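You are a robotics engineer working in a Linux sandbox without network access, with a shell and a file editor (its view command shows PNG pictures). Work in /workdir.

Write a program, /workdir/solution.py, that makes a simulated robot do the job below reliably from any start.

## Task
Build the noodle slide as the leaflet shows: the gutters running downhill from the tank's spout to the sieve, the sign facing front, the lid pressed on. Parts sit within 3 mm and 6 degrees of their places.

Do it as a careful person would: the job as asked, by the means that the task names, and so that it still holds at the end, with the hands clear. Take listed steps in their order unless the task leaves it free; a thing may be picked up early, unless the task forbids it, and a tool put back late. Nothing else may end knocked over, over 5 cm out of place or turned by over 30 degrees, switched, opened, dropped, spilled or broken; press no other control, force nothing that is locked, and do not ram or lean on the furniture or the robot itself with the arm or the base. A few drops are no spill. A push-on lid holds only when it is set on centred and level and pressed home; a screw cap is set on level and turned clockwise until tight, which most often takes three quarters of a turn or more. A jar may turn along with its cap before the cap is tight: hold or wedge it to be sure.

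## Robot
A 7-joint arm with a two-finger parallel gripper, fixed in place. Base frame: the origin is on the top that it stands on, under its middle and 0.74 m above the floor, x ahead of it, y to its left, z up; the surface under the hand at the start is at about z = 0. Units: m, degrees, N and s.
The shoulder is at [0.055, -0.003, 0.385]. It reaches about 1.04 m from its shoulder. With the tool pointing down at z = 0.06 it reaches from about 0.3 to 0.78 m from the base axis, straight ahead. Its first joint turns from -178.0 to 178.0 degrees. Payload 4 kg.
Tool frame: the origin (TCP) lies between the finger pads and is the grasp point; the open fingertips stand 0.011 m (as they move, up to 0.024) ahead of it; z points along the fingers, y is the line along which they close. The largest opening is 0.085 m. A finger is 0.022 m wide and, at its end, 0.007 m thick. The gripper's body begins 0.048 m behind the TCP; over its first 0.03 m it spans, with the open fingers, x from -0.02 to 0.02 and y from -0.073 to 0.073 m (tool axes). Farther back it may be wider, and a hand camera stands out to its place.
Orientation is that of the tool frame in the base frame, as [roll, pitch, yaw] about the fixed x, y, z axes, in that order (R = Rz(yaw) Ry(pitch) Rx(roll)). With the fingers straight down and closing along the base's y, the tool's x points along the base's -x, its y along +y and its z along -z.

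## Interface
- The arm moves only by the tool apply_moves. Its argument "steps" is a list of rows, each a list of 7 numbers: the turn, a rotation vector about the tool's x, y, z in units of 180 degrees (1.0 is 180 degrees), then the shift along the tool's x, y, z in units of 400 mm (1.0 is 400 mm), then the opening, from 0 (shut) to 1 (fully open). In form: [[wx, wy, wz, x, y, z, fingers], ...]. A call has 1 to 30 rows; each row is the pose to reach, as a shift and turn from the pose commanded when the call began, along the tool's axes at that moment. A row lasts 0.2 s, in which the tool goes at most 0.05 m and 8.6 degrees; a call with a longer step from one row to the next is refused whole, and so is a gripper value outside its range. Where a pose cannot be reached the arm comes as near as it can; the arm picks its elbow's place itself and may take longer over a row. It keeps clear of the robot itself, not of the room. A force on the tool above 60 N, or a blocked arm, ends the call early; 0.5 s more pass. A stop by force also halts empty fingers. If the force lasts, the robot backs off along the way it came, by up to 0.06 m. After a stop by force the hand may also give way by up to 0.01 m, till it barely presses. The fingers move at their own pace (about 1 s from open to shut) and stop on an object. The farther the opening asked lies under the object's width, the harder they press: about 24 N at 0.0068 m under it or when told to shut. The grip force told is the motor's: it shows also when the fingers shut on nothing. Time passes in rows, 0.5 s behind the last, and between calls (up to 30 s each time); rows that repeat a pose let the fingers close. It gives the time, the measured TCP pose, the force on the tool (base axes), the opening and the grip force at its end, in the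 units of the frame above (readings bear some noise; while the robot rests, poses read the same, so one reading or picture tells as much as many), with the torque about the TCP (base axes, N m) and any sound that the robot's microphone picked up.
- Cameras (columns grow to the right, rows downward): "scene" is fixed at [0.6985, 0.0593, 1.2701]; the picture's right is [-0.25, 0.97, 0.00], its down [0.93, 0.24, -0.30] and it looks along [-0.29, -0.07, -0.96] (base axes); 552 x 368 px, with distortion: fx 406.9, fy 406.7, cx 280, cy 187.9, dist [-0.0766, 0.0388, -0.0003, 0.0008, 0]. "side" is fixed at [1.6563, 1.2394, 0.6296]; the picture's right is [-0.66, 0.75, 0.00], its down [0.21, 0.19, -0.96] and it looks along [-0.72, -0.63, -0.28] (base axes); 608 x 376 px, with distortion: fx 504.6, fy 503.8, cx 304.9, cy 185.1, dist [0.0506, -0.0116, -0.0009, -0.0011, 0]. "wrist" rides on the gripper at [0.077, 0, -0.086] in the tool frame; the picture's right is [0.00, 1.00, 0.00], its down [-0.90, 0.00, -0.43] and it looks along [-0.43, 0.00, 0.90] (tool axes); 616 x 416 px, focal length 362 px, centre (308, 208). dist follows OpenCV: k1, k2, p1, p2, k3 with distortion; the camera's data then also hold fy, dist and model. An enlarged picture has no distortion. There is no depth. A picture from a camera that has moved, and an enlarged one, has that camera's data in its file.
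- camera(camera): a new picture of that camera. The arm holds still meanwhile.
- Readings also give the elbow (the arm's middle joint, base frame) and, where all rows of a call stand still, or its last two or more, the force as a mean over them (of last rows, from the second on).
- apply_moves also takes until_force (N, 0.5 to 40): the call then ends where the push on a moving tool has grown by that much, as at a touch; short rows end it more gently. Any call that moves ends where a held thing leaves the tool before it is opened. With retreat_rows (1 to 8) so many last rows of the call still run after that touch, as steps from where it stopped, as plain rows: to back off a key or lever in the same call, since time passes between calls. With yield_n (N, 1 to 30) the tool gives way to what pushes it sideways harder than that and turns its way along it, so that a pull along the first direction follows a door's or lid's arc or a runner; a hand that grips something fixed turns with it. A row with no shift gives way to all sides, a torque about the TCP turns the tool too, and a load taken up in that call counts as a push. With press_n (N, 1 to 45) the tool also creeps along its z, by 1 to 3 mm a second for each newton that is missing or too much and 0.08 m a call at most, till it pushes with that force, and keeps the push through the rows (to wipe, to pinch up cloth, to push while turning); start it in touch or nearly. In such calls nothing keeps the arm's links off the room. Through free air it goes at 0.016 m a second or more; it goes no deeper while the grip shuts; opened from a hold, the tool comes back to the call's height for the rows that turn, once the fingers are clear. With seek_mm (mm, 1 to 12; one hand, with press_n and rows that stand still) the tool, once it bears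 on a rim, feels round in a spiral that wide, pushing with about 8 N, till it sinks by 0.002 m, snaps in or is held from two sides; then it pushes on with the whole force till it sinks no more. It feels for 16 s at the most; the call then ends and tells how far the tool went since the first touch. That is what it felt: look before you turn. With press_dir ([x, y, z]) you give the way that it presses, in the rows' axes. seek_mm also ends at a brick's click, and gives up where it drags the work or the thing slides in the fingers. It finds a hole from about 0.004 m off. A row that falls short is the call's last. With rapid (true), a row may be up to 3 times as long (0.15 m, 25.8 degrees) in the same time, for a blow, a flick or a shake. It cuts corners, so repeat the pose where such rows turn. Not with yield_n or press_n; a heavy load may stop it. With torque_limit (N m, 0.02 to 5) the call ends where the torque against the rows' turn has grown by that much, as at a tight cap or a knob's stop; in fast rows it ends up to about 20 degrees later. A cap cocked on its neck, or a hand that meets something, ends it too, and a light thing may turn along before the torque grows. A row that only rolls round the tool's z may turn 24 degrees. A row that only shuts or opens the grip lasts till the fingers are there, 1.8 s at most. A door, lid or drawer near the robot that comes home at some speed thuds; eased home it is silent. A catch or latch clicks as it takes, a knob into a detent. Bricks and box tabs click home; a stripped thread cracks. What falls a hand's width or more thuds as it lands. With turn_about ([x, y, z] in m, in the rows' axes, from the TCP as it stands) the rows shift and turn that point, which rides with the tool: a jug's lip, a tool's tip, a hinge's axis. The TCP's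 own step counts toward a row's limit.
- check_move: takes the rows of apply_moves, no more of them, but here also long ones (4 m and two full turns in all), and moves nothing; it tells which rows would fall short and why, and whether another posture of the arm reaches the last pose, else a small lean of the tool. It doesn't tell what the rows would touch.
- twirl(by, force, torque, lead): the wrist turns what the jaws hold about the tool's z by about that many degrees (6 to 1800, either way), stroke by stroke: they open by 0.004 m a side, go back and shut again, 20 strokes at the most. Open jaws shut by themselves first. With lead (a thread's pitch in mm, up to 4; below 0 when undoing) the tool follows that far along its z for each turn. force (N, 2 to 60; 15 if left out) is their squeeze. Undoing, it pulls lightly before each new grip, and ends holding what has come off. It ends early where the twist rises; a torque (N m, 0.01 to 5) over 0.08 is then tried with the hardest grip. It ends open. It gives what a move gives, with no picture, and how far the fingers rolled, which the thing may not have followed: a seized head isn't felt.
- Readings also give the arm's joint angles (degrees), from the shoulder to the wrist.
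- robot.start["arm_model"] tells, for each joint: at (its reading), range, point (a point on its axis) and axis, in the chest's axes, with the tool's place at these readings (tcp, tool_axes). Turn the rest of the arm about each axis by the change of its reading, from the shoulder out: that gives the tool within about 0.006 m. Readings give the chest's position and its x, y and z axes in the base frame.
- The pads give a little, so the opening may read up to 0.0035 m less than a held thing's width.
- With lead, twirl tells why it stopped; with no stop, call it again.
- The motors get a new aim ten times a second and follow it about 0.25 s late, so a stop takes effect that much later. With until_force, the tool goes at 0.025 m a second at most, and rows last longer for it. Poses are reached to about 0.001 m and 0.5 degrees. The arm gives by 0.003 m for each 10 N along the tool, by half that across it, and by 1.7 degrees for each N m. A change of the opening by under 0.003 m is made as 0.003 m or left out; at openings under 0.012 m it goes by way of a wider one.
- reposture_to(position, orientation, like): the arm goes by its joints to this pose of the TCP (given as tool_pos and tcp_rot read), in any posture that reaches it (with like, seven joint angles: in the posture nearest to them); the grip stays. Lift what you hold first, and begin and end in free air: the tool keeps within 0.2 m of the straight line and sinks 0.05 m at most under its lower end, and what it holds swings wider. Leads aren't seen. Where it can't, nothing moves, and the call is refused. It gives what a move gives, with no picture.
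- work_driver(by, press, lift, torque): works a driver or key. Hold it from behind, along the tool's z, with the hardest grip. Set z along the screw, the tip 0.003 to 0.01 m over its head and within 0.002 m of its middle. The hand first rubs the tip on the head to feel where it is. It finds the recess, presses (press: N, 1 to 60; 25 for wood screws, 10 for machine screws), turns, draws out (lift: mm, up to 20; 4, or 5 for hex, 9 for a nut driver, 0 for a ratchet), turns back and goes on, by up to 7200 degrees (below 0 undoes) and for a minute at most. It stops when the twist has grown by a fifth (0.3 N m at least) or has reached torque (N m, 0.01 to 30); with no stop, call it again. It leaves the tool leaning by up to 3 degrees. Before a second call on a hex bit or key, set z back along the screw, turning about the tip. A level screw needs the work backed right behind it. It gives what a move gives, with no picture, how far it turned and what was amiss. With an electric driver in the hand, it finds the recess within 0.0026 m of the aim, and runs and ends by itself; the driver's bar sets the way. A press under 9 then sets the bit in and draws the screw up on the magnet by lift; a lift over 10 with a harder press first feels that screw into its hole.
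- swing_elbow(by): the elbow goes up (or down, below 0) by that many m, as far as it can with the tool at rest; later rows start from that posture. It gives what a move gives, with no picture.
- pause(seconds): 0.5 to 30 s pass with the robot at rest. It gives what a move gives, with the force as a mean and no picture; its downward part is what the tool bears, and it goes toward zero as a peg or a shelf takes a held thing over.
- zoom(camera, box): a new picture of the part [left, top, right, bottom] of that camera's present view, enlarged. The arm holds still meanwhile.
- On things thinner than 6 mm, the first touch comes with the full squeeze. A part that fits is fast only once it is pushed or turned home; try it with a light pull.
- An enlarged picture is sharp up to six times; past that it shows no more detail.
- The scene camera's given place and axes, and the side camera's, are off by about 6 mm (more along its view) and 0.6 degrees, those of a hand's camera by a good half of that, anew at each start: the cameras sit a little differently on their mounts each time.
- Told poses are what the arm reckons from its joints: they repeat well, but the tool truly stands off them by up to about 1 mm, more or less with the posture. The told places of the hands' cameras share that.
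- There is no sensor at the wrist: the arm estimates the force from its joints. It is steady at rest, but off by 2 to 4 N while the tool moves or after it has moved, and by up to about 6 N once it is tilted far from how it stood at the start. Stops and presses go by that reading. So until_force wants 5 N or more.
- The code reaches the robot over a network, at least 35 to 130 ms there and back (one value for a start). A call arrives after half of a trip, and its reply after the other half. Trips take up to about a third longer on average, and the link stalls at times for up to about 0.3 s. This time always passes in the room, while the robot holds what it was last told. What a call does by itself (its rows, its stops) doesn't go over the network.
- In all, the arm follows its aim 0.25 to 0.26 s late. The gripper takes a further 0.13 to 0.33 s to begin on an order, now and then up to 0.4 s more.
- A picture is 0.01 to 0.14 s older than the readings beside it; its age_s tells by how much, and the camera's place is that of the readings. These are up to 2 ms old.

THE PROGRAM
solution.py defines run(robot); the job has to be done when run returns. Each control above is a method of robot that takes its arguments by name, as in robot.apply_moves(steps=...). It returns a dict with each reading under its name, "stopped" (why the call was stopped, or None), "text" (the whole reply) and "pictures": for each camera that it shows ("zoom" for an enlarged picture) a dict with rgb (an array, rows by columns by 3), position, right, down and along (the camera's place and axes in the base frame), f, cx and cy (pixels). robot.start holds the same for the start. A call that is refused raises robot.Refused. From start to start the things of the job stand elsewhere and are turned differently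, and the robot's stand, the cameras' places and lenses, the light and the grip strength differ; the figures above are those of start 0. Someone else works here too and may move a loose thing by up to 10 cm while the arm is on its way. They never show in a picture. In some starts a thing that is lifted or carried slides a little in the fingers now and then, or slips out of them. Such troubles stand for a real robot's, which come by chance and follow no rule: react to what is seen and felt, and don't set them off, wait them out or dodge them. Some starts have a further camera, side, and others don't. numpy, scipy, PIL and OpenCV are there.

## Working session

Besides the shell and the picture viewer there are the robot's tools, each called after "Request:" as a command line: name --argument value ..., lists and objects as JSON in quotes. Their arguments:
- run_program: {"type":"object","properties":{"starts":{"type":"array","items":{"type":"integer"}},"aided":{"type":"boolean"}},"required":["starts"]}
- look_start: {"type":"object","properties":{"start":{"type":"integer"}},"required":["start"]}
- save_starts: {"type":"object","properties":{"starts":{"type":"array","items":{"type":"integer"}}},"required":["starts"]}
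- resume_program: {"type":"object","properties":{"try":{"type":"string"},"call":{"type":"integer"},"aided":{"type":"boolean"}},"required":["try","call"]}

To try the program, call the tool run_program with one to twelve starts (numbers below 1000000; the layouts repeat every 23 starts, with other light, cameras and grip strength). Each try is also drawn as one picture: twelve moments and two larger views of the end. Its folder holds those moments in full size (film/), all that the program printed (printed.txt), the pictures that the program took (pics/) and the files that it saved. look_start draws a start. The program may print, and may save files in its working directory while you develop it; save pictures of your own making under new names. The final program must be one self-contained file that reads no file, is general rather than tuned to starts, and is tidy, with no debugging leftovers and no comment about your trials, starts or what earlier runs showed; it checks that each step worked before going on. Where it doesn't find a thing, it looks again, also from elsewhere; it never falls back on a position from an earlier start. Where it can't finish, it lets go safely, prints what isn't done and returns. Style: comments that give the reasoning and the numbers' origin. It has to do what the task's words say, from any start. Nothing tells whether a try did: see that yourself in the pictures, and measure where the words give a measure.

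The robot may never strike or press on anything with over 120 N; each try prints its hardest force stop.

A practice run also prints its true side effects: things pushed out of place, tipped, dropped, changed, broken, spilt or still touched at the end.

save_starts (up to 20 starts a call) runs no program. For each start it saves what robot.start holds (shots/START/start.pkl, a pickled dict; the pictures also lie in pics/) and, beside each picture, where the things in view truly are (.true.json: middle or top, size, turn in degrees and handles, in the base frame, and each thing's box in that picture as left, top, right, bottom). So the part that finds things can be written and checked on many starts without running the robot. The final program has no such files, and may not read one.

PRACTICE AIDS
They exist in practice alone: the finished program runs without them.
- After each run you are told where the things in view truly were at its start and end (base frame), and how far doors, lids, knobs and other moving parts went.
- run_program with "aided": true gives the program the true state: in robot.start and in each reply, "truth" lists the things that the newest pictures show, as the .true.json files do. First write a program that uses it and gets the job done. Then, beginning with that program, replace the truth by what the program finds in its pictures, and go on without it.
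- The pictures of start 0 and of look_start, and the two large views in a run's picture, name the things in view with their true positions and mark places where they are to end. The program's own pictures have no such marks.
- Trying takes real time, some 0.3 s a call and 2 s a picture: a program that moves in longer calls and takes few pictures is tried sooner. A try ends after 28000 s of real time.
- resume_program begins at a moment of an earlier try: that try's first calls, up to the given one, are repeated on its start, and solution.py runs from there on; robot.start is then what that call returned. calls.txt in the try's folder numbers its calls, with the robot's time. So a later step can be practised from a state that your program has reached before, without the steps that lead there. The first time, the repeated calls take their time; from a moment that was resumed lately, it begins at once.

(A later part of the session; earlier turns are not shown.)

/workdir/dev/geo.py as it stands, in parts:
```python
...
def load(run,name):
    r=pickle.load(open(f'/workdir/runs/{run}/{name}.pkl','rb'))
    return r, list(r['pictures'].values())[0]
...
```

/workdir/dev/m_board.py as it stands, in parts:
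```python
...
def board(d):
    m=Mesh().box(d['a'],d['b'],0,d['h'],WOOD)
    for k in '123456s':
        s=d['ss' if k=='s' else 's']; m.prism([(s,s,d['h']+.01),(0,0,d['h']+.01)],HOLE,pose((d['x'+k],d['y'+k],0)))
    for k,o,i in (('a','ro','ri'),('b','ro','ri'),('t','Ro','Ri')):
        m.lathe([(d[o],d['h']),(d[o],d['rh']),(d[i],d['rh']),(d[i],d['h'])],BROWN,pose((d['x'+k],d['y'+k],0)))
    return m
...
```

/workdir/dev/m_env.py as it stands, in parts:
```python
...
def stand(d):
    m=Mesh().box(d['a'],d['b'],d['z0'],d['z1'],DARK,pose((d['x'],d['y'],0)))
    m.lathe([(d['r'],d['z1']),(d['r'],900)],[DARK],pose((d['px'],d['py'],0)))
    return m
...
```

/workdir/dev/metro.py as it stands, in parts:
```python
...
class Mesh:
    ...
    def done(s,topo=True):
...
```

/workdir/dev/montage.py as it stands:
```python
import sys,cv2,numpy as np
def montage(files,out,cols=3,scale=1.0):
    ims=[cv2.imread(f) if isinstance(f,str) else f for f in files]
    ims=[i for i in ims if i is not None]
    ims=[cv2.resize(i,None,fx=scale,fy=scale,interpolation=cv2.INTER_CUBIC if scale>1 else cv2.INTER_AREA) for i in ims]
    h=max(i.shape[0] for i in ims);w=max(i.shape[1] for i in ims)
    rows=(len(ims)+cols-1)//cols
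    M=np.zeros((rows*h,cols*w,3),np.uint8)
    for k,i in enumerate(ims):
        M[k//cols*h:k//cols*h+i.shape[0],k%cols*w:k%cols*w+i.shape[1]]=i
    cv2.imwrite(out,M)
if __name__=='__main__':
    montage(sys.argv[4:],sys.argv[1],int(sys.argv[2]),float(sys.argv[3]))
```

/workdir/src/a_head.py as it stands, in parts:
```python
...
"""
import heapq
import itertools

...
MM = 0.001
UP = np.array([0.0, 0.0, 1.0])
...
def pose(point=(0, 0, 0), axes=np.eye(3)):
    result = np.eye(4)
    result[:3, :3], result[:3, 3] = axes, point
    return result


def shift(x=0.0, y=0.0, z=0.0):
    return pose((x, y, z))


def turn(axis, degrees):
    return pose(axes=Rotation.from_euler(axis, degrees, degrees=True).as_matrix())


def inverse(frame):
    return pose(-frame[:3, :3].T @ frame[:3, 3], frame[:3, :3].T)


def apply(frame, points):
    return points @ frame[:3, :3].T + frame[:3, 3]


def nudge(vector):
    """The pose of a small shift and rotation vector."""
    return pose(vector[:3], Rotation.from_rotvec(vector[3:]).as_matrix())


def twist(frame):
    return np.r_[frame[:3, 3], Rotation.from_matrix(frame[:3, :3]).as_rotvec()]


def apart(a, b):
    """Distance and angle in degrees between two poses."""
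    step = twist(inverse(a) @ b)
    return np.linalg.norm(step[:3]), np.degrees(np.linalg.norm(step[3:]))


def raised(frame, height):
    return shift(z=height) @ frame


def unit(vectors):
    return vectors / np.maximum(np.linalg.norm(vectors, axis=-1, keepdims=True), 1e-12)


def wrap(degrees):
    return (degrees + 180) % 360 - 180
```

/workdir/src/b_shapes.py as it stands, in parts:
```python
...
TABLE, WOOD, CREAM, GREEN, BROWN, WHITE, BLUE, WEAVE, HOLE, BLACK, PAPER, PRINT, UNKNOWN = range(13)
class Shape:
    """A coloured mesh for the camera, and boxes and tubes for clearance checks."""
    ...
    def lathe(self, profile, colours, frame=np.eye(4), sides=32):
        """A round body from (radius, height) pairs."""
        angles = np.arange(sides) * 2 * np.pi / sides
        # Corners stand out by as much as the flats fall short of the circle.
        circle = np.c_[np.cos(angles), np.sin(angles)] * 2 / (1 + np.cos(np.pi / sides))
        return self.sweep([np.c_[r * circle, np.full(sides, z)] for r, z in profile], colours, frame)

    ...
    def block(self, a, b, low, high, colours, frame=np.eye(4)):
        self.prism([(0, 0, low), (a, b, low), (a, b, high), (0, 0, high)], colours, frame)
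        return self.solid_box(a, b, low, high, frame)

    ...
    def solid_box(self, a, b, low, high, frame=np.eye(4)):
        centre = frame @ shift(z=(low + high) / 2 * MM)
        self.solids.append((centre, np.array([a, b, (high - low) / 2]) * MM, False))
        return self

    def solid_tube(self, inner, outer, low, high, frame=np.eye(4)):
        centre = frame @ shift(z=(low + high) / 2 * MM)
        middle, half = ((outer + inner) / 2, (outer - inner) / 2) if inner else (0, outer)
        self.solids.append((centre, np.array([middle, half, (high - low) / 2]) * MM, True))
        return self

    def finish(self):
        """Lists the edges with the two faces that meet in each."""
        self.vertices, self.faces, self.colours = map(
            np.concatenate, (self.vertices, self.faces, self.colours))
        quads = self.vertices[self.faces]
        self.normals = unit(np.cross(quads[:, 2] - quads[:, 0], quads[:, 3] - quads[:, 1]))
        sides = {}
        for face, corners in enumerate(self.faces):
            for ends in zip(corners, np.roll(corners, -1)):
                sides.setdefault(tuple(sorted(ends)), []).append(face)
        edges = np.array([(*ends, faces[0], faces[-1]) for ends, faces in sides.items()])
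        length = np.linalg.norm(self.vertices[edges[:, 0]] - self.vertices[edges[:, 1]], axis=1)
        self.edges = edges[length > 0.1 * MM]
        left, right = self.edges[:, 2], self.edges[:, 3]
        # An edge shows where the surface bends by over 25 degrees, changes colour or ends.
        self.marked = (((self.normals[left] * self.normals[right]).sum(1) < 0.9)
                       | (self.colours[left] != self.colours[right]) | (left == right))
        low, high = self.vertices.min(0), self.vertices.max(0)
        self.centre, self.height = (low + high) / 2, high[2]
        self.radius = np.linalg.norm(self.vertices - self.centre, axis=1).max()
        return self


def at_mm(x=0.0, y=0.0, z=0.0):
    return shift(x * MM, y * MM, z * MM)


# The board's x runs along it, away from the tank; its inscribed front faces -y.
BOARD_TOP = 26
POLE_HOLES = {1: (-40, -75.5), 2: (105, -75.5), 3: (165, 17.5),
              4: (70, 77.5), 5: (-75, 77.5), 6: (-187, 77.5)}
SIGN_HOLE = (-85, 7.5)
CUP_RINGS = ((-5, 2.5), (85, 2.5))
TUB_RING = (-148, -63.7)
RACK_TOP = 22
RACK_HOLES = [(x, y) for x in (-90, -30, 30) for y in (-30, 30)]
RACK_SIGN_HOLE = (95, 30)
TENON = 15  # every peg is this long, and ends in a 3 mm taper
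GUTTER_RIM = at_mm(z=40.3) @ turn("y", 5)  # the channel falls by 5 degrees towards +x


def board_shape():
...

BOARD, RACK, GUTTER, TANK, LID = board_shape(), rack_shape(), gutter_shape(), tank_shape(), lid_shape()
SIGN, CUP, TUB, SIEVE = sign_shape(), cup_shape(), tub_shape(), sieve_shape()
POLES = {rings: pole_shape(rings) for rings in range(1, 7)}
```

```bash
cd /workdir && python3 - <<'E'
import re
s=open('src/a_head.py').read()
s=s.replace("import heapq\n","import functools\nimport heapq\n")
open('src/a_head.py','w').write(s)

s=open('src/b_shapes.py').read()
s=s.replace('''        self.radius = np.linalg.norm(self.vertices - self.centre, axis=1).max()
        return self
''','''        self.radius = np.linalg.norm(self.vertices - self.centre, axis=1).max()
        return self

    @functools.cached_property
    def balls(self):
        """Rows of (x, y, z, radius) that fill the solids, for checks of a moving body."""
        def spread(reach, radius):
            return np.linspace(-reach, reach, 1 + int(np.ceil(2 * reach / max(1.3 * radius, 6 * MM))))

        result = []
        for frame, (a, b, c), round_ in self.solids:
            radius = min(b, c) if round_ else min(a, b, c, 10 * MM)
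            if round_:
                ring = a + b - radius
                angles = spread(np.pi * ring, radius) / max(ring, 1e-9)
                points = [(ring * np.cos(angle), ring * np.sin(angle), z)
                          for angle in angles for z in spread(c - radius, radius / 2)]
            else:
                points = list(itertools.product(*(spread(half - radius, radius) for half in (a, b, c))))
            result.append(np.c_[apply(frame, np.array(points)), np.full(len(points), radius)])
        return np.concatenate(result)
''')
s=s.replace('''BOARD, RACK, GUTTER, TANK, LID =''','''def leaflet_shape():
    """A sheet that leans back on a strut, with its foot along y."""
    sheet = turn("y", -29)
    shape = Shape("leaflet").block(1, 209, 0, 305, PAPER, sheet)
    return shape.solid_box(60, 209, 0, 100, at_mm(x=-120)).finish()


def stand_shape():
    """The plate, pedestal, first link and post of the robot's own stand."""
    shape = Shape("stand").block(103, 173, 75, 101, UNKNOWN, at_mm(22.5, 42.5))
    for x, y, radius, high in ((60, 0, 80, 75), (60, 0, 50, 440), (-44, 169, 28, 1000)):
        shape.lathe([(radius, 0), (radius, high), (0, high)], UNKNOWN, at_mm(x, y), sides=16)
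        shape.solid_tube(0, radius, 0, high, at_mm(x, y))
    return shape.finish()


def fingertip(gap):
    """How far the tips stand ahead of the TCP: the fingers swing on 57 mm links."""
    return 24.3 - 57.15 + np.sqrt(57.15 ** 2 - (gap / 2 - 5.3) ** 2)


@functools.cache
def hand_shape(gap, shut):
    """The hand in the tool frame; its pads reach as far as they will when shut to `shut`."""
    shape, tip, half = Shape("hand"), fingertip(gap), gap / 2
    for side in (1, -1):
        shape.block(11, 3.75, tip - 37, fingertip(shut), UNKNOWN, at_mm(y=side * (half + 3.75)))
        shape.block(14, 9, tip - 54, tip - 34, UNKNOWN, at_mm(y=side * (half + 9)))
    shape.block(20, half + 31, -90, min(tip - 52, -48), UNKNOWN)
    for side in (1, -1):
        shape.block(20, 9, -60, tip - 48, UNKNOWN, at_mm(y=side * (half + 20)))
    shape.solid_tube(0, 41, -145, -78).solid_tube(0, 48, -330, -140)
    shape.solid_box(25, 23, -113, -77, at_mm(x=78))  # the camera
    shape.solid_box(48, 49, -166, -124, at_mm(x=48)).solid_box(12, 21, -123, -79, at_mm(x=-47))
    return shape.finish()


LEAFLET, STAND = leaflet_shape(), stand_shape()
BOARD, RACK, GUTTER, TANK, LID =''')
open('src/b_shapes.py','w').write(s)
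E
cat > src/c_space.py <<'E'


# ---------------------------------------------------------- reach and clearance

SHOULDER = np.array([0.06, 0.0, 0.385])  # this and the links' lengths are from arm_model
UPPER_ARM, FOREARM, WRIST_TO_TCP = 0.4208, 0.3143, 0.3095
# Shoulder to wrist: the elbow's limits allow 0.243 to 0.735.
SHORTEST, LONGEST = 0.252, 0.722


class Thing:
    def __init__(self, shape, frame=np.eye(4)):
        self.shape, self.pose = shape, frame

    @property
    def middle(self):
        return apply(self.pose, self.shape.centre)


class Obstacles:
    """The solids of some things, ready for many distance checks."""

    def __init__(self, things):
        solids = [(thing.pose @ frame, half, round_, owner) for owner, thing in enumerate(things)
                  for frame, half, round_ in thing.shape.solids]
        frames, self.halves, self.round, self.owners = map(np.array, zip(*solids))
        self.axes, self.centres, self.count = frames[:, :3, :3], frames[:, :3, 3], len(things)
        bounds = self.halves.copy()
        bounds[self.round, :2] = bounds[self.round, :2].sum(1, keepdims=True)
        self.bounds = np.einsum("sij,sj->si", np.abs(self.axes), bounds)

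    def gaps(self, *clusters, far=0.04):
        """For each thing, its least distance to any of the balls, up to `far`."""
        result = np.full(self.count, far)
        for balls in clusters:
            centres, radii = balls[:, :3], balls[:, 3:]
            low, high = (centres - radii).min(0) - far, (centres + radii).max(0) + far
            near = ((self.centres + self.bounds > low) & (self.centres - self.bounds < high)).all(1)
            local = (centres - self.centres[near, None]) @ self.axes[near]
            halves, round_ = self.halves[near, None], self.round[near]
            beyond = np.abs(local) - halves
            off_wall = np.hypot(local[round_, :, 0], local[round_, :, 1]) - halves[round_, :, 0]
            beyond[round_, :, 0] = -1
            beyond[round_, :, 1] = np.abs(off_wall) - halves[round_, :, 1]
            distance = np.linalg.norm(np.maximum(beyond, 0), axis=2) + np.minimum(beyond.max(2), 0)
            np.minimum.at(result, self.owners[near], (distance - radii.T).min(1, initial=far))
        return result


def moved_balls(shape, frame):
    return np.c_[apply(frame, shape.balls[:, :3]), shape.balls[:, 3]]


def elbow_and_wrist(tools):
    """Where these joints are with the elbow straight up, the arm's usual posture."""
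    wrist = tools[..., :3, 3] - WRIST_TO_TCP * tools[..., :3, 2]
    span = np.linalg.norm(wrist - SHOULDER, axis=-1, keepdims=True)
    along = (wrist - SHOULDER) / span
    foot = (UPPER_ARM ** 2 - FOREARM ** 2 + span ** 2) / (2 * span)
    upward = unit(UP - along * along[..., 2:])
    return SHOULDER + foot * along + np.sqrt(np.maximum(UPPER_ARM ** 2 - foot ** 2, 0)) * upward, wrist


def body_balls(tool, hand):
    """The hand and the forearm, as two clusters of balls."""
    elbow, wrist = elbow_and_wrist(tool)
    return moved_balls(hand, tool), np.c_[np.linspace(wrist, elbow, 7), np.linspace(0.055, 0.07, 7)]


def polar(tools, near=0.0):
    """Tool poses as the arm sees them: the wrist's bearing and distance, the TCP's height,
    then the tool's tilt (two numbers) and spin relative to the plane of the arm."""
    wrist = tools[..., :3, 3] - WRIST_TO_TCP * tools[..., :3, 2] - SHOULDER
    bearing = np.arctan2(wrist[..., 1], wrist[..., 0])
    axes = Rotation.from_rotvec(-bearing[..., None] * UP).as_matrix() @ tools[..., :3, :3]
    hinge = np.cross(-UP, axes[..., 2])
    tilt = unit(hinge) * np.arccos(np.clip(-axes[..., 2, 2:], -1, 1))
    upright = Rotation.from_rotvec(-tilt).as_matrix() @ axes
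    spin = near + wrap(np.degrees(np.arctan2(upright[..., 1, 0], upright[..., 0, 0])) - near)
    return np.stack([np.degrees(bearing), np.hypot(wrist[..., 0], wrist[..., 1]), tools[..., 2, 3],
                     np.degrees(tilt[..., 0]), np.degrees(tilt[..., 1]), spin], -1)


def unpolar(bearing, distance, height, tilt_x, tilt_y, spin):
    """The inverse of polar; the wrist is moved in or out as far as the arm's reach demands."""
    tool = (turn("z", bearing) @ nudge(np.radians([0, 0, 0, tilt_x, tilt_y, 0]))
            @ turn("z", spin) @ turn("x", 180))
    rise = height - WRIST_TO_TCP * tool[2, 2] - SHOULDER[2]
    distance = np.clip(distance, *np.sqrt(np.maximum(np.square([SHORTEST, LONGEST]) - rise ** 2, 0.01)))
    wrist = SHOULDER + apply(turn("z", bearing), np.array([distance, 0, rise]))
    return pose(wrist + WRIST_TO_TCP * tool[:3, 2], tool[:3, :3])


def strain(tools):
    """A cost for awkward tool poses, infinite for those out of reach."""
    elbow, wrist = elbow_and_wrist(tools)
    span = np.linalg.norm(wrist - SHOULDER, axis=-1)
    bend = np.degrees(np.arccos(np.clip((unit(wrist - elbow) * tools[..., :3, 2]).sum(-1), -1, 1)))
    bearing, _, _, tilt_x, tilt_y, spin = np.moveaxis(np.abs(polar(tools)), -1, 0)
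    # Past a spin of about 135 degrees the arm swings its elbow sideways to spare its last joint.
    cost = (np.hypot(tilt_x, tilt_y) / 40 + tilt_x / 80 + spin / 300 + np.maximum(spin - 120, 0) / 12
            + np.maximum(0.27 - span, 0) * 30 + np.maximum(span - 0.69, 0) * 30)
    feasible = (span > SHORTEST) & (span < LONGEST) & (bend < 112) & (spin < 165) & (bearing < 135)
    return np.where(feasible, cost, np.inf)


def line(start, end, step=0.01):
    """Poses from `start` to `end`, about `step` or 2 degrees apart, without the first."""
    distance, angle = apart(start, end)
    count = 1 + int(max(distance / step, angle / 2))
    return [start @ nudge(twist(inverse(start) @ end) * share) for share in np.linspace(0, 1, count + 1)[1:]]


def route(start, end, spin, hand, load, obstacles):
    """Legs of a way between two poses: up, round the base and down again.

    Takes the lowest way that keeps 25 mm clear, or else the one that keeps most clear.
    `load` is the thing in the fingers, posed in the tool frame, or None.
    """
    def room(tool):
        carried = [moved_balls(load.shape, tool @ load.pose)] if load else []
        return obstacles.gaps(*body_balls(tool, hand), *carried).min()

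    ends = polar(start, spin), polar(end)
    count = 2 + int(np.max(np.abs(ends[1] - ends[0]) / [2.5, 0.02, 0.02, 5, 5, 8]))
    shares = np.linspace(0, 1, count)[:, None]
    wanted = [min(0.025, room(tool) - 0.001) for tool in (start, end)]
    options = sorted(itertools.product(np.arange(min(start[2, 3], end[2, 3]), 0.64, 0.03),
                                       (0, 0.08, -0.08, 0.16)), key=lambda o: o[0] + abs(o[1]) * 0.7)
    best, best_lack = None, np.inf
    for level, bulge in options:
        numbers = ends[0] + (ends[1] - ends[0]) * shares
        numbers[:, 1:2] += bulge * np.sin(np.pi * shares)
        numbers[:, 2] = np.linspace(max(level, start[2, 3]), max(level, end[2, 3]), count)
        arc = [unpolar(*row) for row in numbers]
        elbow, wrist = elbow_and_wrist(np.array(arc))
        if (unit(wrist - elbow) * np.array(arc)[:, :3, 2]).sum(1).min() < np.cos(np.radians(114)):
            continue
        # Close to either end, the way needn't be roomier than that end is.
        lack = 0.0
        for tool in arc[1:-1] + line(start, arc[0], 0.03) + line(end, arc[-1], 0.03):
            need = min(0.025, *(near + 0.1 * apart(tool, at)[0] for near, at in zip(wanted, (start, end))))
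            lack = max(lack, need - room(tool))
            if lack >= best_lack:
                break
        if lack < best_lack:
            best, best_lack = [line(start, arc[0]), arc[1:], line(arc[-1], end)], lack
        if best_lack == 0:
            break
    return best if best_lack < 0.015 else None
E
cat > src/d_grips.py <<'E'


# ---------------------------------------------------------------------- grips

HOVER = 0.075  # backed off this far, the hand has its grasp point mid-picture


class Grip:
    """The tool's pose in a part's frame, with the part's width and the opening to come in with (mm)."""

    def __init__(self, frame, width, opening, cost):
        self.pose, self.width, self.opening, self.cost = frame, width, opening, cost


def pinches(point, width, depth, headings, pitches, rolls=(0,), margins=(9, 4), cost=0.0):
    """Grips from above at `point`, which lies `depth` behind the fingertips.

    The heading is the camera's side; the pitch turns the hand about its closing line.
    """
    result = []
    for heading, pitch, roll, margin in itertools.product(headings, pitches, rolls, margins):
        frame = (at_mm(*point) @ turn("z", heading) @ turn("x", 180 + roll) @ turn("y", pitch)
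                 @ at_mm(z=depth - fingertip(width)))
        extra = abs(roll) / 15 + (margins[0] - margin) / 8
        result.append(Grip(frame, width, round(min(width + 2 * margin, 85)), cost + extra))
    return result


@functools.cache
def grips(shape):
    round_about, slight = range(0, 360, 15), (0, -8, 8, -16, 16, -24, 24, -32, 32)
    steep = slight + (-45, 45, -60, 60, -75, 75, -90, 90)
    if shape is CUP:
        return pinches((0, 0, 33), 49, 15, round_about, steep)
    if shape is TANK:
        # With the spout on the camera's side, the tank's turn can be seen in the hand.
        return [grip for heading in round_about for grip in pinches(
            (0, 0, 62), 56, 16, [heading], steep, cost=max(abs(wrap(heading)) - 40, 0) / 40)]
    if shape is LID:
        return [grip for depth in (5, 3) for grip in pinches(
            (0, 0, 20), 17.8, depth, round_about, slight, cost=(5 - depth) / 4)]
    if shape in (TUB, SIEVE):
        # Both are wider than the hand opens, so it pinches the wall; the sieve's is 10 mm deep.
        radius, width, height, depths = (52.4, 5.2, 26, (10,)) if shape is TUB else (53.7, 4.1, 32, (4, 2))
        return [grip for angle, depth in itertools.product(round_about, depths) for grip in pinches(
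            (radius * np.cos(np.radians(angle)), radius * np.sin(np.radians(angle)), height), width, depth,
            (angle + 90, angle - 90), slight, margins=(7, 4), cost=(depths[0] - depth) / 4)]
    if shape is GUTTER:
        # Taken a little towards the camera's end, that end stays in the picture.
        return [grip for side in (1, -1) for grip in pinches(
            apply(GUTTER_RIM, np.array([side * 12 * MM, 0, 0])) / MM, 44, 15, [90 - side * 90], slight,
            rolls=(0, -8, 8, -16, 16, -24, 24), margins=(7, 3))]
    if shape is SIGN:
        every = range(-105, 106, 15)
        return [grip for height, cost in ((152, 0), (120, 0.3), (90, 0.6)) for depth in (14, 6, 3)
                for width, headings in ((39.8, (90, 270)), (11, (0, 180)))
                for grip in pinches((0, 0, height), width, depth, headings, every, cost=cost + (14 - depth) / 20)]
    top = shape.height / MM - TENON
    return [grip for depth in (16, 9) for grip in pinches(
        (0, 0, top - 17), 29, depth, round_about, steep, cost=(16 - depth) / 10)]


def crowding(tool, grip, obstacles):
    """A cost for how close the hand comes to things on its way in to `tool`."""
    hand, back = hand_shape(grip.opening, round(grip.width)), tool @ shift(z=-HOVER)
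    gaps = np.inf
    for frame in (tool, tool @ shift(z=-0.02), tool @ shift(z=-0.045), back, raised(tool, 0.03),
                  raised(tool, 0.08), raised(back, 0.08)):
        gaps = np.minimum(gaps, obstacles.gaps(*body_balls(frame, hand), far=0.02))
        if gaps.min() < 0.5 * MM:
            return np.inf
    return (3 * (1 - gaps / 0.02) ** 3).sum()


def plans(shape, start, goals, others):
    """Yields (cost, grip, goal) for moving a part from `start` to one of `goals`, best first.

    Reach is cheap to judge and clearance is not, so clearance is worked out only for
    those pairs that are still the best on what is known of them.
    """
    choices = grips(shape)
    frames = np.array([grip.pose for grip in choices])

    def reach(frame):
        return np.maximum(strain(frame @ frames), strain(frame @ frames @ shift(z=-HOVER)))

    first = reach(start) + [grip.cost for grip in choices]
    costs = first + np.array([reach(goal) for goal in goals])
    queue = [(costs[at, which], 0, which, at) for at, which in zip(*np.nonzero(np.isfinite(costs)))]
    heapq.heapify(queue)
    scenes = [Obstacles(others + [Thing(shape, frame)]) for frame in (start, *goals)]
    known = {}
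    while queue:
        cost, checked, which, at = heapq.heappop(queue)
        grip = choices[which]
        if checked == 2:
            yield cost, grip, goals[at]
            continue
        tool = (goals[at] if checked else start) @ grip.pose
        key = (np.round(tool, 5) + 0.0).tobytes(), grip.opening
        if key not in known:
            known[key] = crowding(tool, grip, scenes[at + 1 if checked else 0])
        if np.isfinite(known[key]):
            heapq.heappush(queue, (cost + known[key], checked + 1, which, at))


def alike(shape, frame):
    """The poses in which a part looks the same as in `frame`."""
    count = shape.turns or 24
    return [frame @ turn("z", 360 * step / count) for step in range(count)]
E
cat > dev/lib.py <<'E'
"""Loads the source sections into one namespace for offline work."""
import glob,sys
sys.path.insert(0,'/workdir/dev')
def source(upto='z'):
    return ''.join(open(f).read() for f in sorted(glob.glob('/workdir/src/*.py')) if f.split('/')[-1][0]<=upto)
open('/workdir/dev/_all.py','w').write(source())
from _all import *
import pickle,json,time
np.set_printoptions(precision=4,suppress=True,linewidth=170)
E
cat > dev/truth.py <<'E'
NUM={'one':1,'two':2,'three':3,'four':4,'five':5,'six':6}
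def truth_thing(t):
    n=t['name']; c=t['centre']
    sh={'slide board':BOARD,'bamboo gutter':GUTTER,'wooden tub':TUB,'noodle sieve':SIEVE,'dipping cup':CUP}.get(n)
    if sh is None and 'pole' in n: sh=POLES[NUM[n.split()[0]]]
    if sh is None: return None
    return Thing(sh,shift(c[0],c[1],t['foot_top_z'][0])@turn('z',t['yaw']))
def room_shape(x0=-130,x1=590,y0=-720,y1=630):
    s=Shape('table').block((x1-x0)/2,(y1-y0)/2,-30,0,TABLE,at_mm((x0+x1)/2,(y0+y1)/2)).finish()
    w=Shape('wall').block(100,2000,-700,2000,UNKNOWN,at_mm(x0-115,0)).finish()
    return [Thing(s),Thing(w),Thing(STAND)]
def hole(n): return at_mm(*POLE_HOLES[n],BOARD_TOP-TENON)
def on_pole(n,yaw): return hole(n)@shift(z=POLES[n].height-TENON*MM)@turn('z',yaw)
STEPS=[(CUP,at_mm(*CUP_RINGS[0],BOARD_TOP)),(CUP,at_mm(*CUP_RINGS[1],BOARD_TOP)),(TUB,at_mm(*TUB_RING,BOARD_TOP)),(SIEVE,at_mm(*TUB_RING,BOARD_TOP+14))]
STEPS+=[(POLES[n],hole(n)) for n in range(1,7)]
STEPS+=[(GUTTER,on_pole(n,y)) for n,y in ((1,180),(2,180),(3,-90),(4,0),(5,0))]
STEPS+=[(TANK,on_pole(6,0)),(SIGN,at_mm(*SIGN_HOLE,BOARD_TOP-TENON)),(LID,on_pole(6,0)@at_mm(z=73))]
E
cat > dev/t_plan.py <<'E'
from lib import *
exec(open('/workdir/dev/truth.py').read())
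def world(n):
    T=json.load(open(f'/workdir/shots/{n}/pics/000_scene.true.json'))['things']
    seen={json.dumps(t['centre']) for t in T}
    for cam in ('side','wrist'):
        try:
            for t in json.load(open(f'/workdir/shots/{n}/pics/000_{cam}.true.json'))['things']:
                if json.dumps(t['centre']) not in seen: T.append(t); seen.add(json.dumps(t['centre']))
        except FileNotFoundError: pass
    W=[x for x in map(truth_thing,T) if x]
    W+=[Thing(RACK,shift(.17,.36)@turn('z',90)),Thing(LEAFLET,shift(.09,-.4)),Thing(TANK,shift(.25,-.6)@turn('z',-149)),Thing(LID,shift(.52,.55)),Thing(SIGN,shift(.17,.36)@turn('z',90)@at_mm(*RACK_SIGN_HOLE,7))]
    return W+room_shape()
if __name__=='__main__':
  for n in map(int,sys.argv[1:]):
    W=world(n); board=[t for t in W if t.shape is BOARD][0]; done=[]; tool=unpolar(0,.4,.45,0,0,0); print('start',n,len(W))
    for sh,g in STEPS:
        t0=time.time(); best=None
        for th in W:
            if th.shape is sh and th not in done:
                p=next(plans(sh,th.pose,alike(sh,board.pose@g),[o for o in W if o is not th]),None)
                if p and (best is None or p[0]<best[0][0]): best=p,th
        if best is None: print(' ',sh.name,'NONE',round(time.time()-t0,1)); continue
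        (c,grip,goal),th=best; a=th.pose@grip.pose; b=goal@grip.pose; t1=time.time()
        hand=hand_shape(grip.opening,round(grip.width)); others=[o for o in W if o is not th]
        r1=route(tool,a@shift(z=-HOVER),0,hand,None,Obstacles(W)); r2=route(raised(a,.03),raised(b,.035),0,hand,Thing(sh,inverse(grip.pose)),Obstacles(others))
        ga=Obstacles(others).gaps(*body_balls(a,hand)); gb=Obstacles(others).gaps(*body_balls(b,hand))
        print(f'  {sh.name:12s} c={c:.1f} op={grip.opening} pick',np.round(polar(a)[[0,3,4,5]]),'place',np.round(polar(b)[[0,3,4,5]]),f'gaps {ga.min()*1e3:.0f} {others[ga.argmin()].shape.name} {gb.min()*1e3:.0f} {others[gb.argmin()].shape.name}',[r and round(max(p[2,3] for l in r for p in l),2) for r in (r1,r2)],f't {t1-t0:.1f} {time.time()-t1:.1f}')
        th.pose=goal; done.append(th); tool=b@shift(z=-HOVER)
E
cd dev && python3 t_plan.py 0 3 | sed 's/np.float64//g'
```

```text
start 0 24
  cup          c=1.4 op=67 pick [31. -0. -0.  1.] place [-16.  -0.   0.  -4.] gaps 18 table 14 board [(0.45), (0.13)] t 0.4 0.0
  cup          c=1.4 op=67 pick [18. -0.  0. -3.] place [ 4. -0. -0.  6.] gaps 18 table 14 board [(0.14), (0.1)] t 0.2 0.0
  tub          c=2.3 op=19 pick [36. -0.  0. -6.] place [-44.  -0.   0.  -6.] gaps 16 table 11 board [(0.14), (0.1)] t 0.9 0.1
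  sieve        c=3.8 op=18 pick [54. -0.  0. -1.] place [-44.  -0.   0.  -6.] gaps 30 table 11 tub [(0.14), (0.14)] t 2.1 0.1
  1-ring pole  c=2.0 op=47 pick [74. -0.  0. -0.] place [-19.  -0.   0. -31.] gaps 13 rack 19 board [(0.17), (0.12)] t 0.4 1.0
  2-ring pole  c=2.0 op=47 pick [101.  -1.  16.   2.] place [  0.   6.  15. -20.] gaps 40 board 34 cup [(0.23), (0.15)] t 0.4 0.2
  3-ring pole  c=2.2 op=47 pick [ 63.   5.  15. -18.] place [26. -4. 16. 14.] gaps 14 6-ring pole 40 board [(0.21), (0.2)] t 0.3 0.0
  4-ring pole  c=2.0 op=47 pick [80. -3. 16. 10.] place [ 0.  2. 16. -5.] gaps 17 6-ring pole 40 board [(0.27), (0.39)] t 0.1 0.3
  5-ring pole  c=1.3 op=47 pick [ 73.  -0.   0. -13.] place [-38.  -0.  -0.   3.] gaps 16 6-ring pole 40 board [(0.29), (0.37)] t 0.2 0.3
  6-ring pole  c=1.2 op=47 pick [76. -0.  0. -1.] place [-57.  -0.  -0.  37.] gaps 40 board 40 board [(0.33), (0.41)] t 0.2 0.2
  gutter       c=2.0 op=58 pick [-77.  -0.   0. -12.] place [-17.   0.  -0. 102.] gaps 26 table 26 1-ring pole [(0.34), (0.17)] t 0.2 0.2
  gutter       c=2.0 op=58 pick [-57.  -0.   0. -33.] place [ 7. -0. -0. 78.] gaps 22 gutter 26 2-ring pole [(0.19), (0.2)] t 0.2 0.2
  gutter       c=2.3 op=58 pick [-47.  -0.   0. -55.] place [ 20.  -0.   0. -25.] gaps 24 table 25 3-ring pole [(0.23), (0.26)] t 0.2 0.3
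  gutter       c=3.4 op=58 pick [-61.  -6.   5. -43.] place [ -2.   0.   8. -93.] gaps 22 table 22 4-ring pole [(0.27), (0.29)] t 0.2 0.3
  gutter       c=2.0 op=58 pick [-52.  -0.   0. -42.] place [-41.  -0.   0. -54.] gaps 26 table 26 5-ring pole [(0.31), (0.35)] t 0.0 0.3
  tank         c=1.7 op=74 pick [ -72.    0.    0. -107.] place [-57.   0.  -0. 112.] gaps 40 board 39 gutter [(0.35), (0.4)] t 0.0 0.4
  sign         c=2.3 op=58 pick [ 70.  14.   5. -70.] place [-26.  -5.  14.  21.] gaps 40 board 16 gutter [(0.41), (0.38)] t 0.1 0.3
  lid          c=4.3 op=36 pick [50. -0.  0. -5.] place [-57.  -0.  -0.   7.] gaps 17 table 10 tank [(0.24), (0.42)] t 0.8 0.7
start 3 24
  cup          c=1.1 op=67 pick [41. -0. -0.  6.] place [-10.  -0.  -0.   4.] gaps 18 table 14 board [(0.45), (0.1)] t 0.4 0.0
  cup          c=1.1 op=67 pick [ 53.  -0.   0. -15.] place [-26.  -0.  -0.   5.] gaps 18 table 14 board [(0.14), (0.16)] t 0.2 0.1
  tub          c=2.3 op=19 pick [55. -0. -0.  1.] place [31. -0.  0. -7.] gaps 16 table 11 board [(0.14), (0.1)] t 0.8 0.0
  sieve        c=3.9 op=18 pick [58. -0.  0. -2.] place [ 9. -0. -0. 15.] gaps 30 table 11 tub [(0.14), (0.14)] t 1.7 0.1
  1-ring pole  c=1.9 op=47 pick [74. -0.  8.  3.] place [ -6.   2.   8. -15.] gaps 26 table 11 board [(0.17), (0.17)] t 0.2 0.1
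  2-ring pole  c=1.7 op=47 pick [ 90.   5.   6. -36.] place [-36.   0.   8.  -0.] gaps 20 sign 32 cup [(0.23), None] t 0.2 1.8
  3-ring pole  c=2.2 op=47 pick [ 63.   5.  15. -18.] place [-39.   3.  16. -12.] gaps 14 6-ring pole 40 board [(0.21), (0.2)] t 0.3 0.1
  4-ring pole  c=1.9 op=47 pick [78.  1. 16. -3.] place [-20.   0.  16.  -1.] gaps 15 6-ring pole 40 board [(0.25), (0.24)] t 0.2 0.1
  5-ring pole  c=1.2 op=47 pick [ 73.  -0.   0. -13.] place [  1.  -0.   0. -37.] gaps 16 6-ring pole 40 board [(0.31), (0.31)] t 0.1 0.1
  6-ring pole  c=1.1 op=47 pick [76. -0. -0. 14.] place [ 16.  -0.   0. -22.] gaps 40 board 40 board [(0.33), (0.32)] t 0.2 0.0
  gutter       c=3.3 op=58 pick [-73.  -8.   2. -17.] place [ -6.   0.   8. -90.] gaps 22 table 22 1-ring pole [(0.34), (0.2)] t 0.4 0.2
  gutter       c=1.9 op=58 pick [-68.  -0.   0. -17.] place [-38.  -0.   0. -58.] gaps 23 gutter 26 2-ring pole [(0.19), (0.2)] t 0.1 0.1
  gutter       c=1.8 op=58 pick [-60.  -0.   0. -26.] place [-36.  -0.  -0.  30.] gaps 18 gutter 26 3-ring pole [(0.23), (0.23)] t 0.1 0.1
  gutter       c=2.1 op=58 pick [-45.  -0.   0. -30.] place [-19.   0.  -0. 103.] gaps 26 table 26 4-ring pole [(0.27), (0.27)] t 0.1 0.2
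  gutter       c=2.0 op=58 pick [-51.  -0.   0. -36.] place [ 3. -0. -0. 81.] gaps 26 table 26 5-ring pole [(0.31), (0.32)] t 0.0 0.3
  tank         c=1.4 op=74 pick [-72.  -0.   0. -47.] place [ 16.  -0.   0. -82.] gaps 40 board 39 gutter [(0.35), (0.4)] t 0.0 0.5
  sign         c=3.8 op=29 pick [80. -0. -0. 10.] place [   4.    0.    0. -100.] gaps 40 board 6 gutter [(0.41), (0.26)] t 0.2 0.2
  lid          c=4.3 op=36 pick [50. -0.  0. -5.] place [16. -0.  0. -7.] gaps 17 table 10 tank [(0.42), (0.42)] t 0.8 0.6
```

```bash
cd /workdir && cat > src/e_sight.py <<'E'


# ---------------------------------------------------------------------- sight

class View:
    """A picture of the hand camera, with the hand as it stood in it."""

    def __init__(self, picture, hand, mount):
        axes = np.stack([picture[name] for name in ("right", "down", "along")], 1)
        self.told = pose(picture["position"], Rotation.from_matrix(axes).as_matrix())
        self.camera, self.hand = self.told @ mount, hand
        self.focal, self.centre = picture["f"], np.array([picture["cx"], picture["cy"]])
        self.rgb = picture["rgb"]
        self.size = np.array(self.rgb.shape[1::-1])
        self.image = cv2.GaussianBlur(np.sqrt(self.rgb.astype(np.float32)) * 16, (0, 0), 0.7)

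    def project(self, points):
        local = apply(inverse(self.camera), points)
        return local[..., :2] / np.maximum(local[..., 2:], 0.005) * self.focal + self.centre

    def shows(self, pixels, margin=3):
        return ((pixels > margin) & (pixels < self.size - margin)).all(-1)

    def grid(self, step):
        return np.stack(np.meshgrid(*(np.arange(step / 2, size, step) for size in self.size)), -1)

    def render(self, things, pixels):
        """Depth, colour and index of the thing that each pixel should show."""
        rays = np.c_[(pixels.reshape(-1, 2) - self.centre) / self.focal, np.ones(pixels.size // 2)]
        found = cast([*things, self.hand], self.camera, rays)
        return [values.reshape(pixels.shape[:-1]) for values in found]


def cast(things, camera, rays):
    depth, colour, owner = np.full(len(rays), np.inf), np.full(len(rays), UNKNOWN), np.full(len(rays), -1)
    for index, thing in enumerate(things):
        shape, frame = thing.shape, inverse(camera) @ thing.pose
        vertices = apply(frame, shape.vertices)
        near = np.arange(len(rays))
        if vertices[:, 2].min() > 0.005:
            flat = vertices[:, :2] / vertices[:, 2:]
            near = near[((rays[:, :2] > flat.min(0)) & (rays[:, :2] < flat.max(0))).all(1)]
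        if not len(near):
            continue
        quads, normals = vertices[shape.faces], shape.normals @ frame[:3, :3].T
        offsets = (normals * quads[:, 0]).sum(1)
        front = np.nonzero(offsets < 0)[0]
        # A ray passes through a face if it lies on the inner side of all four of its edges.
        fences = np.cross(quads[front], np.roll(quads[front], -1, 1)).astype(np.float32)
        inside = np.ones((len(near), len(front)), bool)
        for fence in fences.transpose(1, 2, 0):
            inside &= rays[near].astype(np.float32) @ fence <= 0
        ray, face = np.nonzero(inside)
        ray, face = near[ray], front[face]
        distance = offsets[face] / np.minimum((rays[ray] * normals[face]).sum(1), -1e-9)
        np.minimum.at(depth, ray, distance)
        first = distance == depth[ray]
        colour[ray[first]], owner[ray[first]] = shape.colours[face[first]], index
    return depth, colour, owner
E
cat > dev/t_col.py <<'E'
from t_plan import *
from montage import montage
PAL=np.array([(150,110,70),(110,180,230),(180,240,240),(40,160,60),(30,50,100),(255,255,255),(200,40,20),(40,120,170),(0,0,0),(30,30,30),(220,220,220),(255,150,150),(255,0,255)],np.uint8)
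CAM=None
def views(run,names,n):
    st=pickle.load(open(f'/workdir/shots/{n}/start.pkl','rb')); tool=pose(st['tool_pos'],Rotation.from_euler('xyz',st['tcp_rot'],degrees=True).as_matrix())
    m=inverse(View(st['pictures']['wrist'],None,np.eye(4)).told)@tool
    out=[]
    for k in names:
        p=pickle.load(open(f'/workdir/runs/{run}/{k}.pkl','rb'))['pictures']['wrist']
        v=View(p,None,np.eye(4)); v.hand=Thing(hand_shape(85,85),v.told@m); out.append(v)
    return out
SETS=[(f'010_start{n}',[f's{k}' for k in range(6)],n) for n in (4,5,6,7,8,10)]+[(f'007_start{n}','right mid left left2 c1 c2 c3 c4'.split(),n) for n in range(4)]
if __name__=='__main__':
  ims=[]
  for run,names,n in SETS:
    W=[t for t in world(n) if t.shape not in (TANK,LID,SIGN)]
    for v in views(run,names,n):
        g=v.grid(4); t0=time.time(); d,c,o=v.render(W,g); dt=time.time()-t0
        L=np.log(v.rgb[2::4,2::4]+4.0); s=''
        for k in (TABLE,WOOD,GREEN,CREAM):
            m=cv2.erode((c==k).astype(np.uint8),np.ones((3,3)))>0
            if m.sum()>10:
                x=np.median(L[m][:,[0,2]]-L[m][:,1:2],0); s+=f' | {x[0]:5.2f} {x[1]:5.2f} {np.median(L[m][:,1]):4.2f}'
            else: s+=' |'+' '*17
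        if n in (4,7,8,5): print(n,s,round(dt,2))
        if n==7: ims.append(cv2.addWeighted(v.rgb[:,:,::-1],.6,cv2.resize(PAL[c],None,fx=4,fy=4,interpolation=0),.4,0))
  montage(ims,'/workdir/view/col_a.png',3,0.8)
E
cd dev && python3 t_col.py
```

```text
4  | -0.11  0.12 4.64 |  0.17 -0.32 5.20 |                  |  0.09 -0.34 5.00 0.02
4  | -0.11  0.12 4.80 |  0.17 -0.33 5.32 |                  |  0.09 -0.34 5.15 0.02
4  | -0.11  0.12 4.86 |  0.17 -0.34 5.21 | -0.11 -0.70 4.47 |  0.09 -0.35 5.03 0.02
4  | -0.11  0.12 4.91 |  0.17 -0.34 5.22 | -0.14 -0.78 4.93 |                  0.02
4  | -0.10  0.11 4.84 |  0.17 -0.33 5.14 | -0.12 -0.69 4.58 |                  0.02
4  | -0.11  0.13 4.79 |  0.17 -0.34 5.22 | -0.14 -0.76 4.92 |  0.09 -0.35 5.06 0.02
5  | -0.09  0.13 4.79 |  0.16 -0.29 5.35 |                  |  0.10 -0.29 5.16 0.02
5  | -0.09  0.13 4.79 |  0.15 -0.29 5.27 | -0.11 -0.55 4.86 |  0.10 -0.30 5.11 0.02
5  | -0.08  0.12 4.96 |  0.15 -0.30 5.29 | -0.11 -0.69 4.93 |  0.10 -0.31 5.19 0.02
5  | -0.08  0.11 5.08 |  0.14 -0.31 5.41 | -0.10 -0.75 4.96 |                  0.02
5  | -0.08  0.10 4.91 |  0.17 -0.31 5.26 | -0.09 -0.61 4.57 |                  0.02
5  | -0.09  0.12 4.96 |  0.16 -0.31 5.37 | -0.08 -0.74 4.96 |  0.11 -0.32 5.30 0.02
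7  | -0.02  0.06 4.47 |  0.25 -0.39 5.06 |                  |  0.17 -0.39 4.88 0.02
7  | -0.02  0.06 4.50 |  0.26 -0.41 5.04 |                  |  0.18 -0.43 4.87 0.02
7  | -0.02  0.05 4.69 |  0.26 -0.41 5.11 |  0.14 -0.15 4.34 |  0.17 -0.42 4.93 0.02
7  | -0.01  0.05 4.71 |  0.26 -0.43 5.05 | -0.04 -0.85 4.62 |                  0.02
7  | -0.01  0.03 4.57 |  0.27 -0.44 4.93 |  0.01 -0.80 4.62 |                  0.02
7  | -0.02  0.06 4.55 |  0.26 -0.42 5.03 | -0.04 -0.90 4.64 |  0.16 -0.40 4.95 0.02
8  | -0.12  0.08 4.70 |  0.15 -0.35 5.23 |                  |  0.08 -0.35 5.09 0.02
8  | -0.11  0.08 4.82 |  0.14 -0.35 5.27 |                  |  0.08 -0.36 5.12 0.02
8  | -0.11  0.08 4.98 |  0.14 -0.35 5.29 | -0.11 -0.60 4.55 |  0.08 -0.37 5.12 0.02
8  | -0.11  0.07 4.92 |  0.14 -0.36 5.22 | -0.14 -0.83 4.86 |                  0.02
8  | -0.10  0.06 4.99 |  0.15 -0.36 5.30 | -0.11 -0.74 4.85 |                  0.02
8  | -0.12  0.08 5.02 |  0.14 -0.35 5.38 | -0.14 -0.83 5.02 |  0.08 -0.37 5.23 0.02Traceback (most recent call last):
  File "/workdir/dev/t_col.py", line 18, in <module>
    for v in views(run,names,n):
             ~~~~~^^^^^^^^^^^^^
  File "/workdir/dev/t_col.py", line 10, in views
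    p=pickle.load(open(f'/workdir/runs/{run}/{k}.pkl','rb'))['pictures']['wrist']
                  ~~~~^^^^^^^^^^^^^^^^^^^^^^^^^^^^^^^^^^^^^
FileNotFoundError: [Errno 2] No such file or directory: '/workdir/runs/007_start1/left2.pkl'
```

View /workdir/view/col_a.png

```text
The path /workdir/view/col_a.png does not exist. Please provide a valid path.
```

```bash
cd /workdir/dev && sed -i "s#    for k in names:#    for k in names:\n        if not glob.glob(f'/workdir/runs/{run}/{k}.pkl'): continue#" t_col.py && python3 t_col.py >/dev/null; ls ../runs/007_start1 ../runs/007_start0
```

```text
../runs/007_start0:
c1.pkl
c2.pkl
c3.pkl
c4.pkl
calls.txt
film
film.png
left.pkl
left2.pkl
mid.pkl
pics
printed.txt
right.pkl
sceneR.pkl
solution.py

../runs/007_start1:
c1.pkl
c2.pkl
c3.pkl
c4.pkl
calls.txt
film
film.png
left.pkl
mid.pkl
pics
printed.txt
right.pkl
sceneR.pkl
solution.py
```

View /workdir/view/col_a.png

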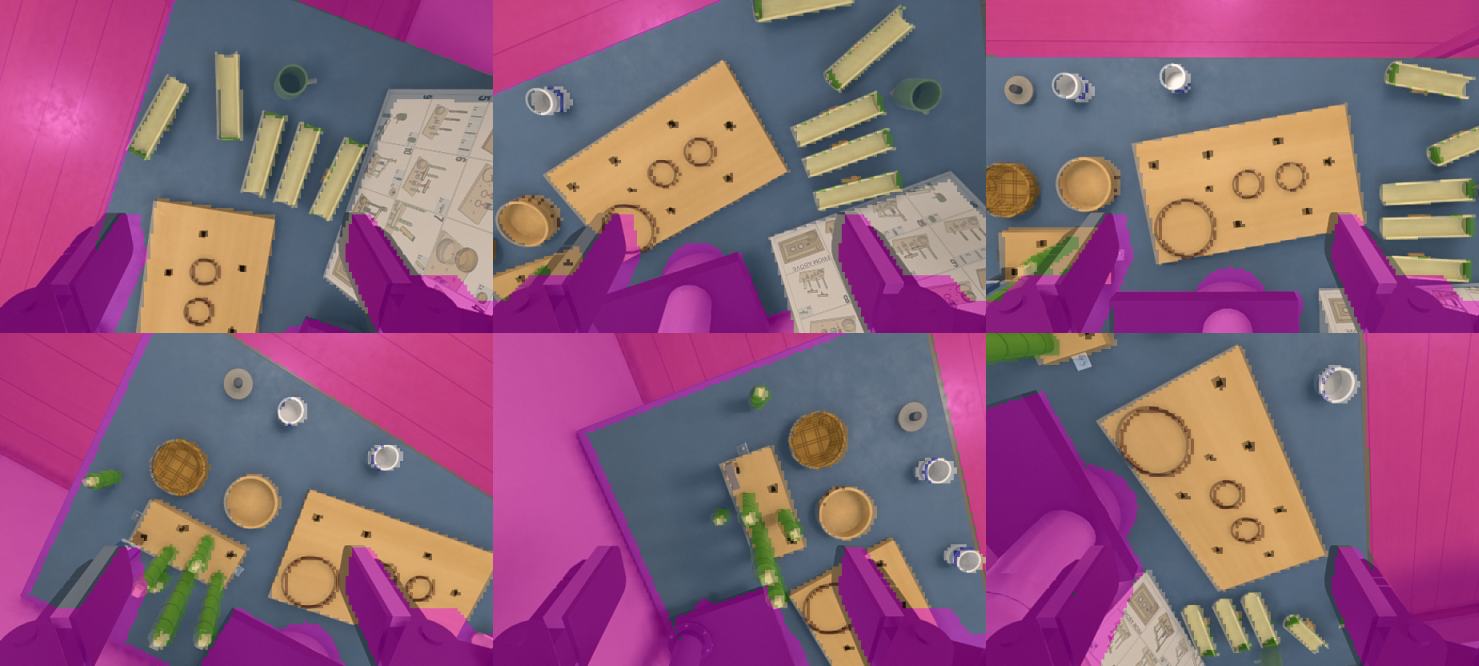

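```bash
cd /workdir/dev && cat > t_fing.py <<'E'
from t_col import *
ims=[]
for run,names,n in [SETS[0],SETS[3],SETS[4],SETS[1]]:
    v=views(run,names[:1],n)[0]; print(twist(inverse(v.hand.pose)@v.told),v.focal,v.centre)
    d,c,o=v.render([],v.grid(1)); im=v.rgb[:,:,::-1].copy(); e=(np.abs(np.diff(np.minimum(d,1),axis=0,prepend=1))>0.002)|(np.abs(np.diff(np.minimum(d,1),axis=1,prepend=1))>0.002)
    im=(255*(im/255.)**0.6).astype(np.uint8); im[e]=(255,0,255); ims.append(im[220:])
montage(ims,'/workdir/view/fing.png',2,1.3)
E
python3 t_fing.py
```

```text
[ 0.0777  0.0006 -0.0858 -0.3485 -0.3487  1.542 ] 361.9 [308. 208.]
[ 0.078   0.0002 -0.0855 -0.3485 -0.3489  1.543 ] 361.9 [308. 208.]
[ 0.0777  0.0005 -0.0855 -0.3491 -0.3482  1.5422] 361.9 [308. 208.]
[ 0.0758 -0.0011 -0.0846 -0.3491 -0.3506  1.5411] 361.9 [308. 208.]
```

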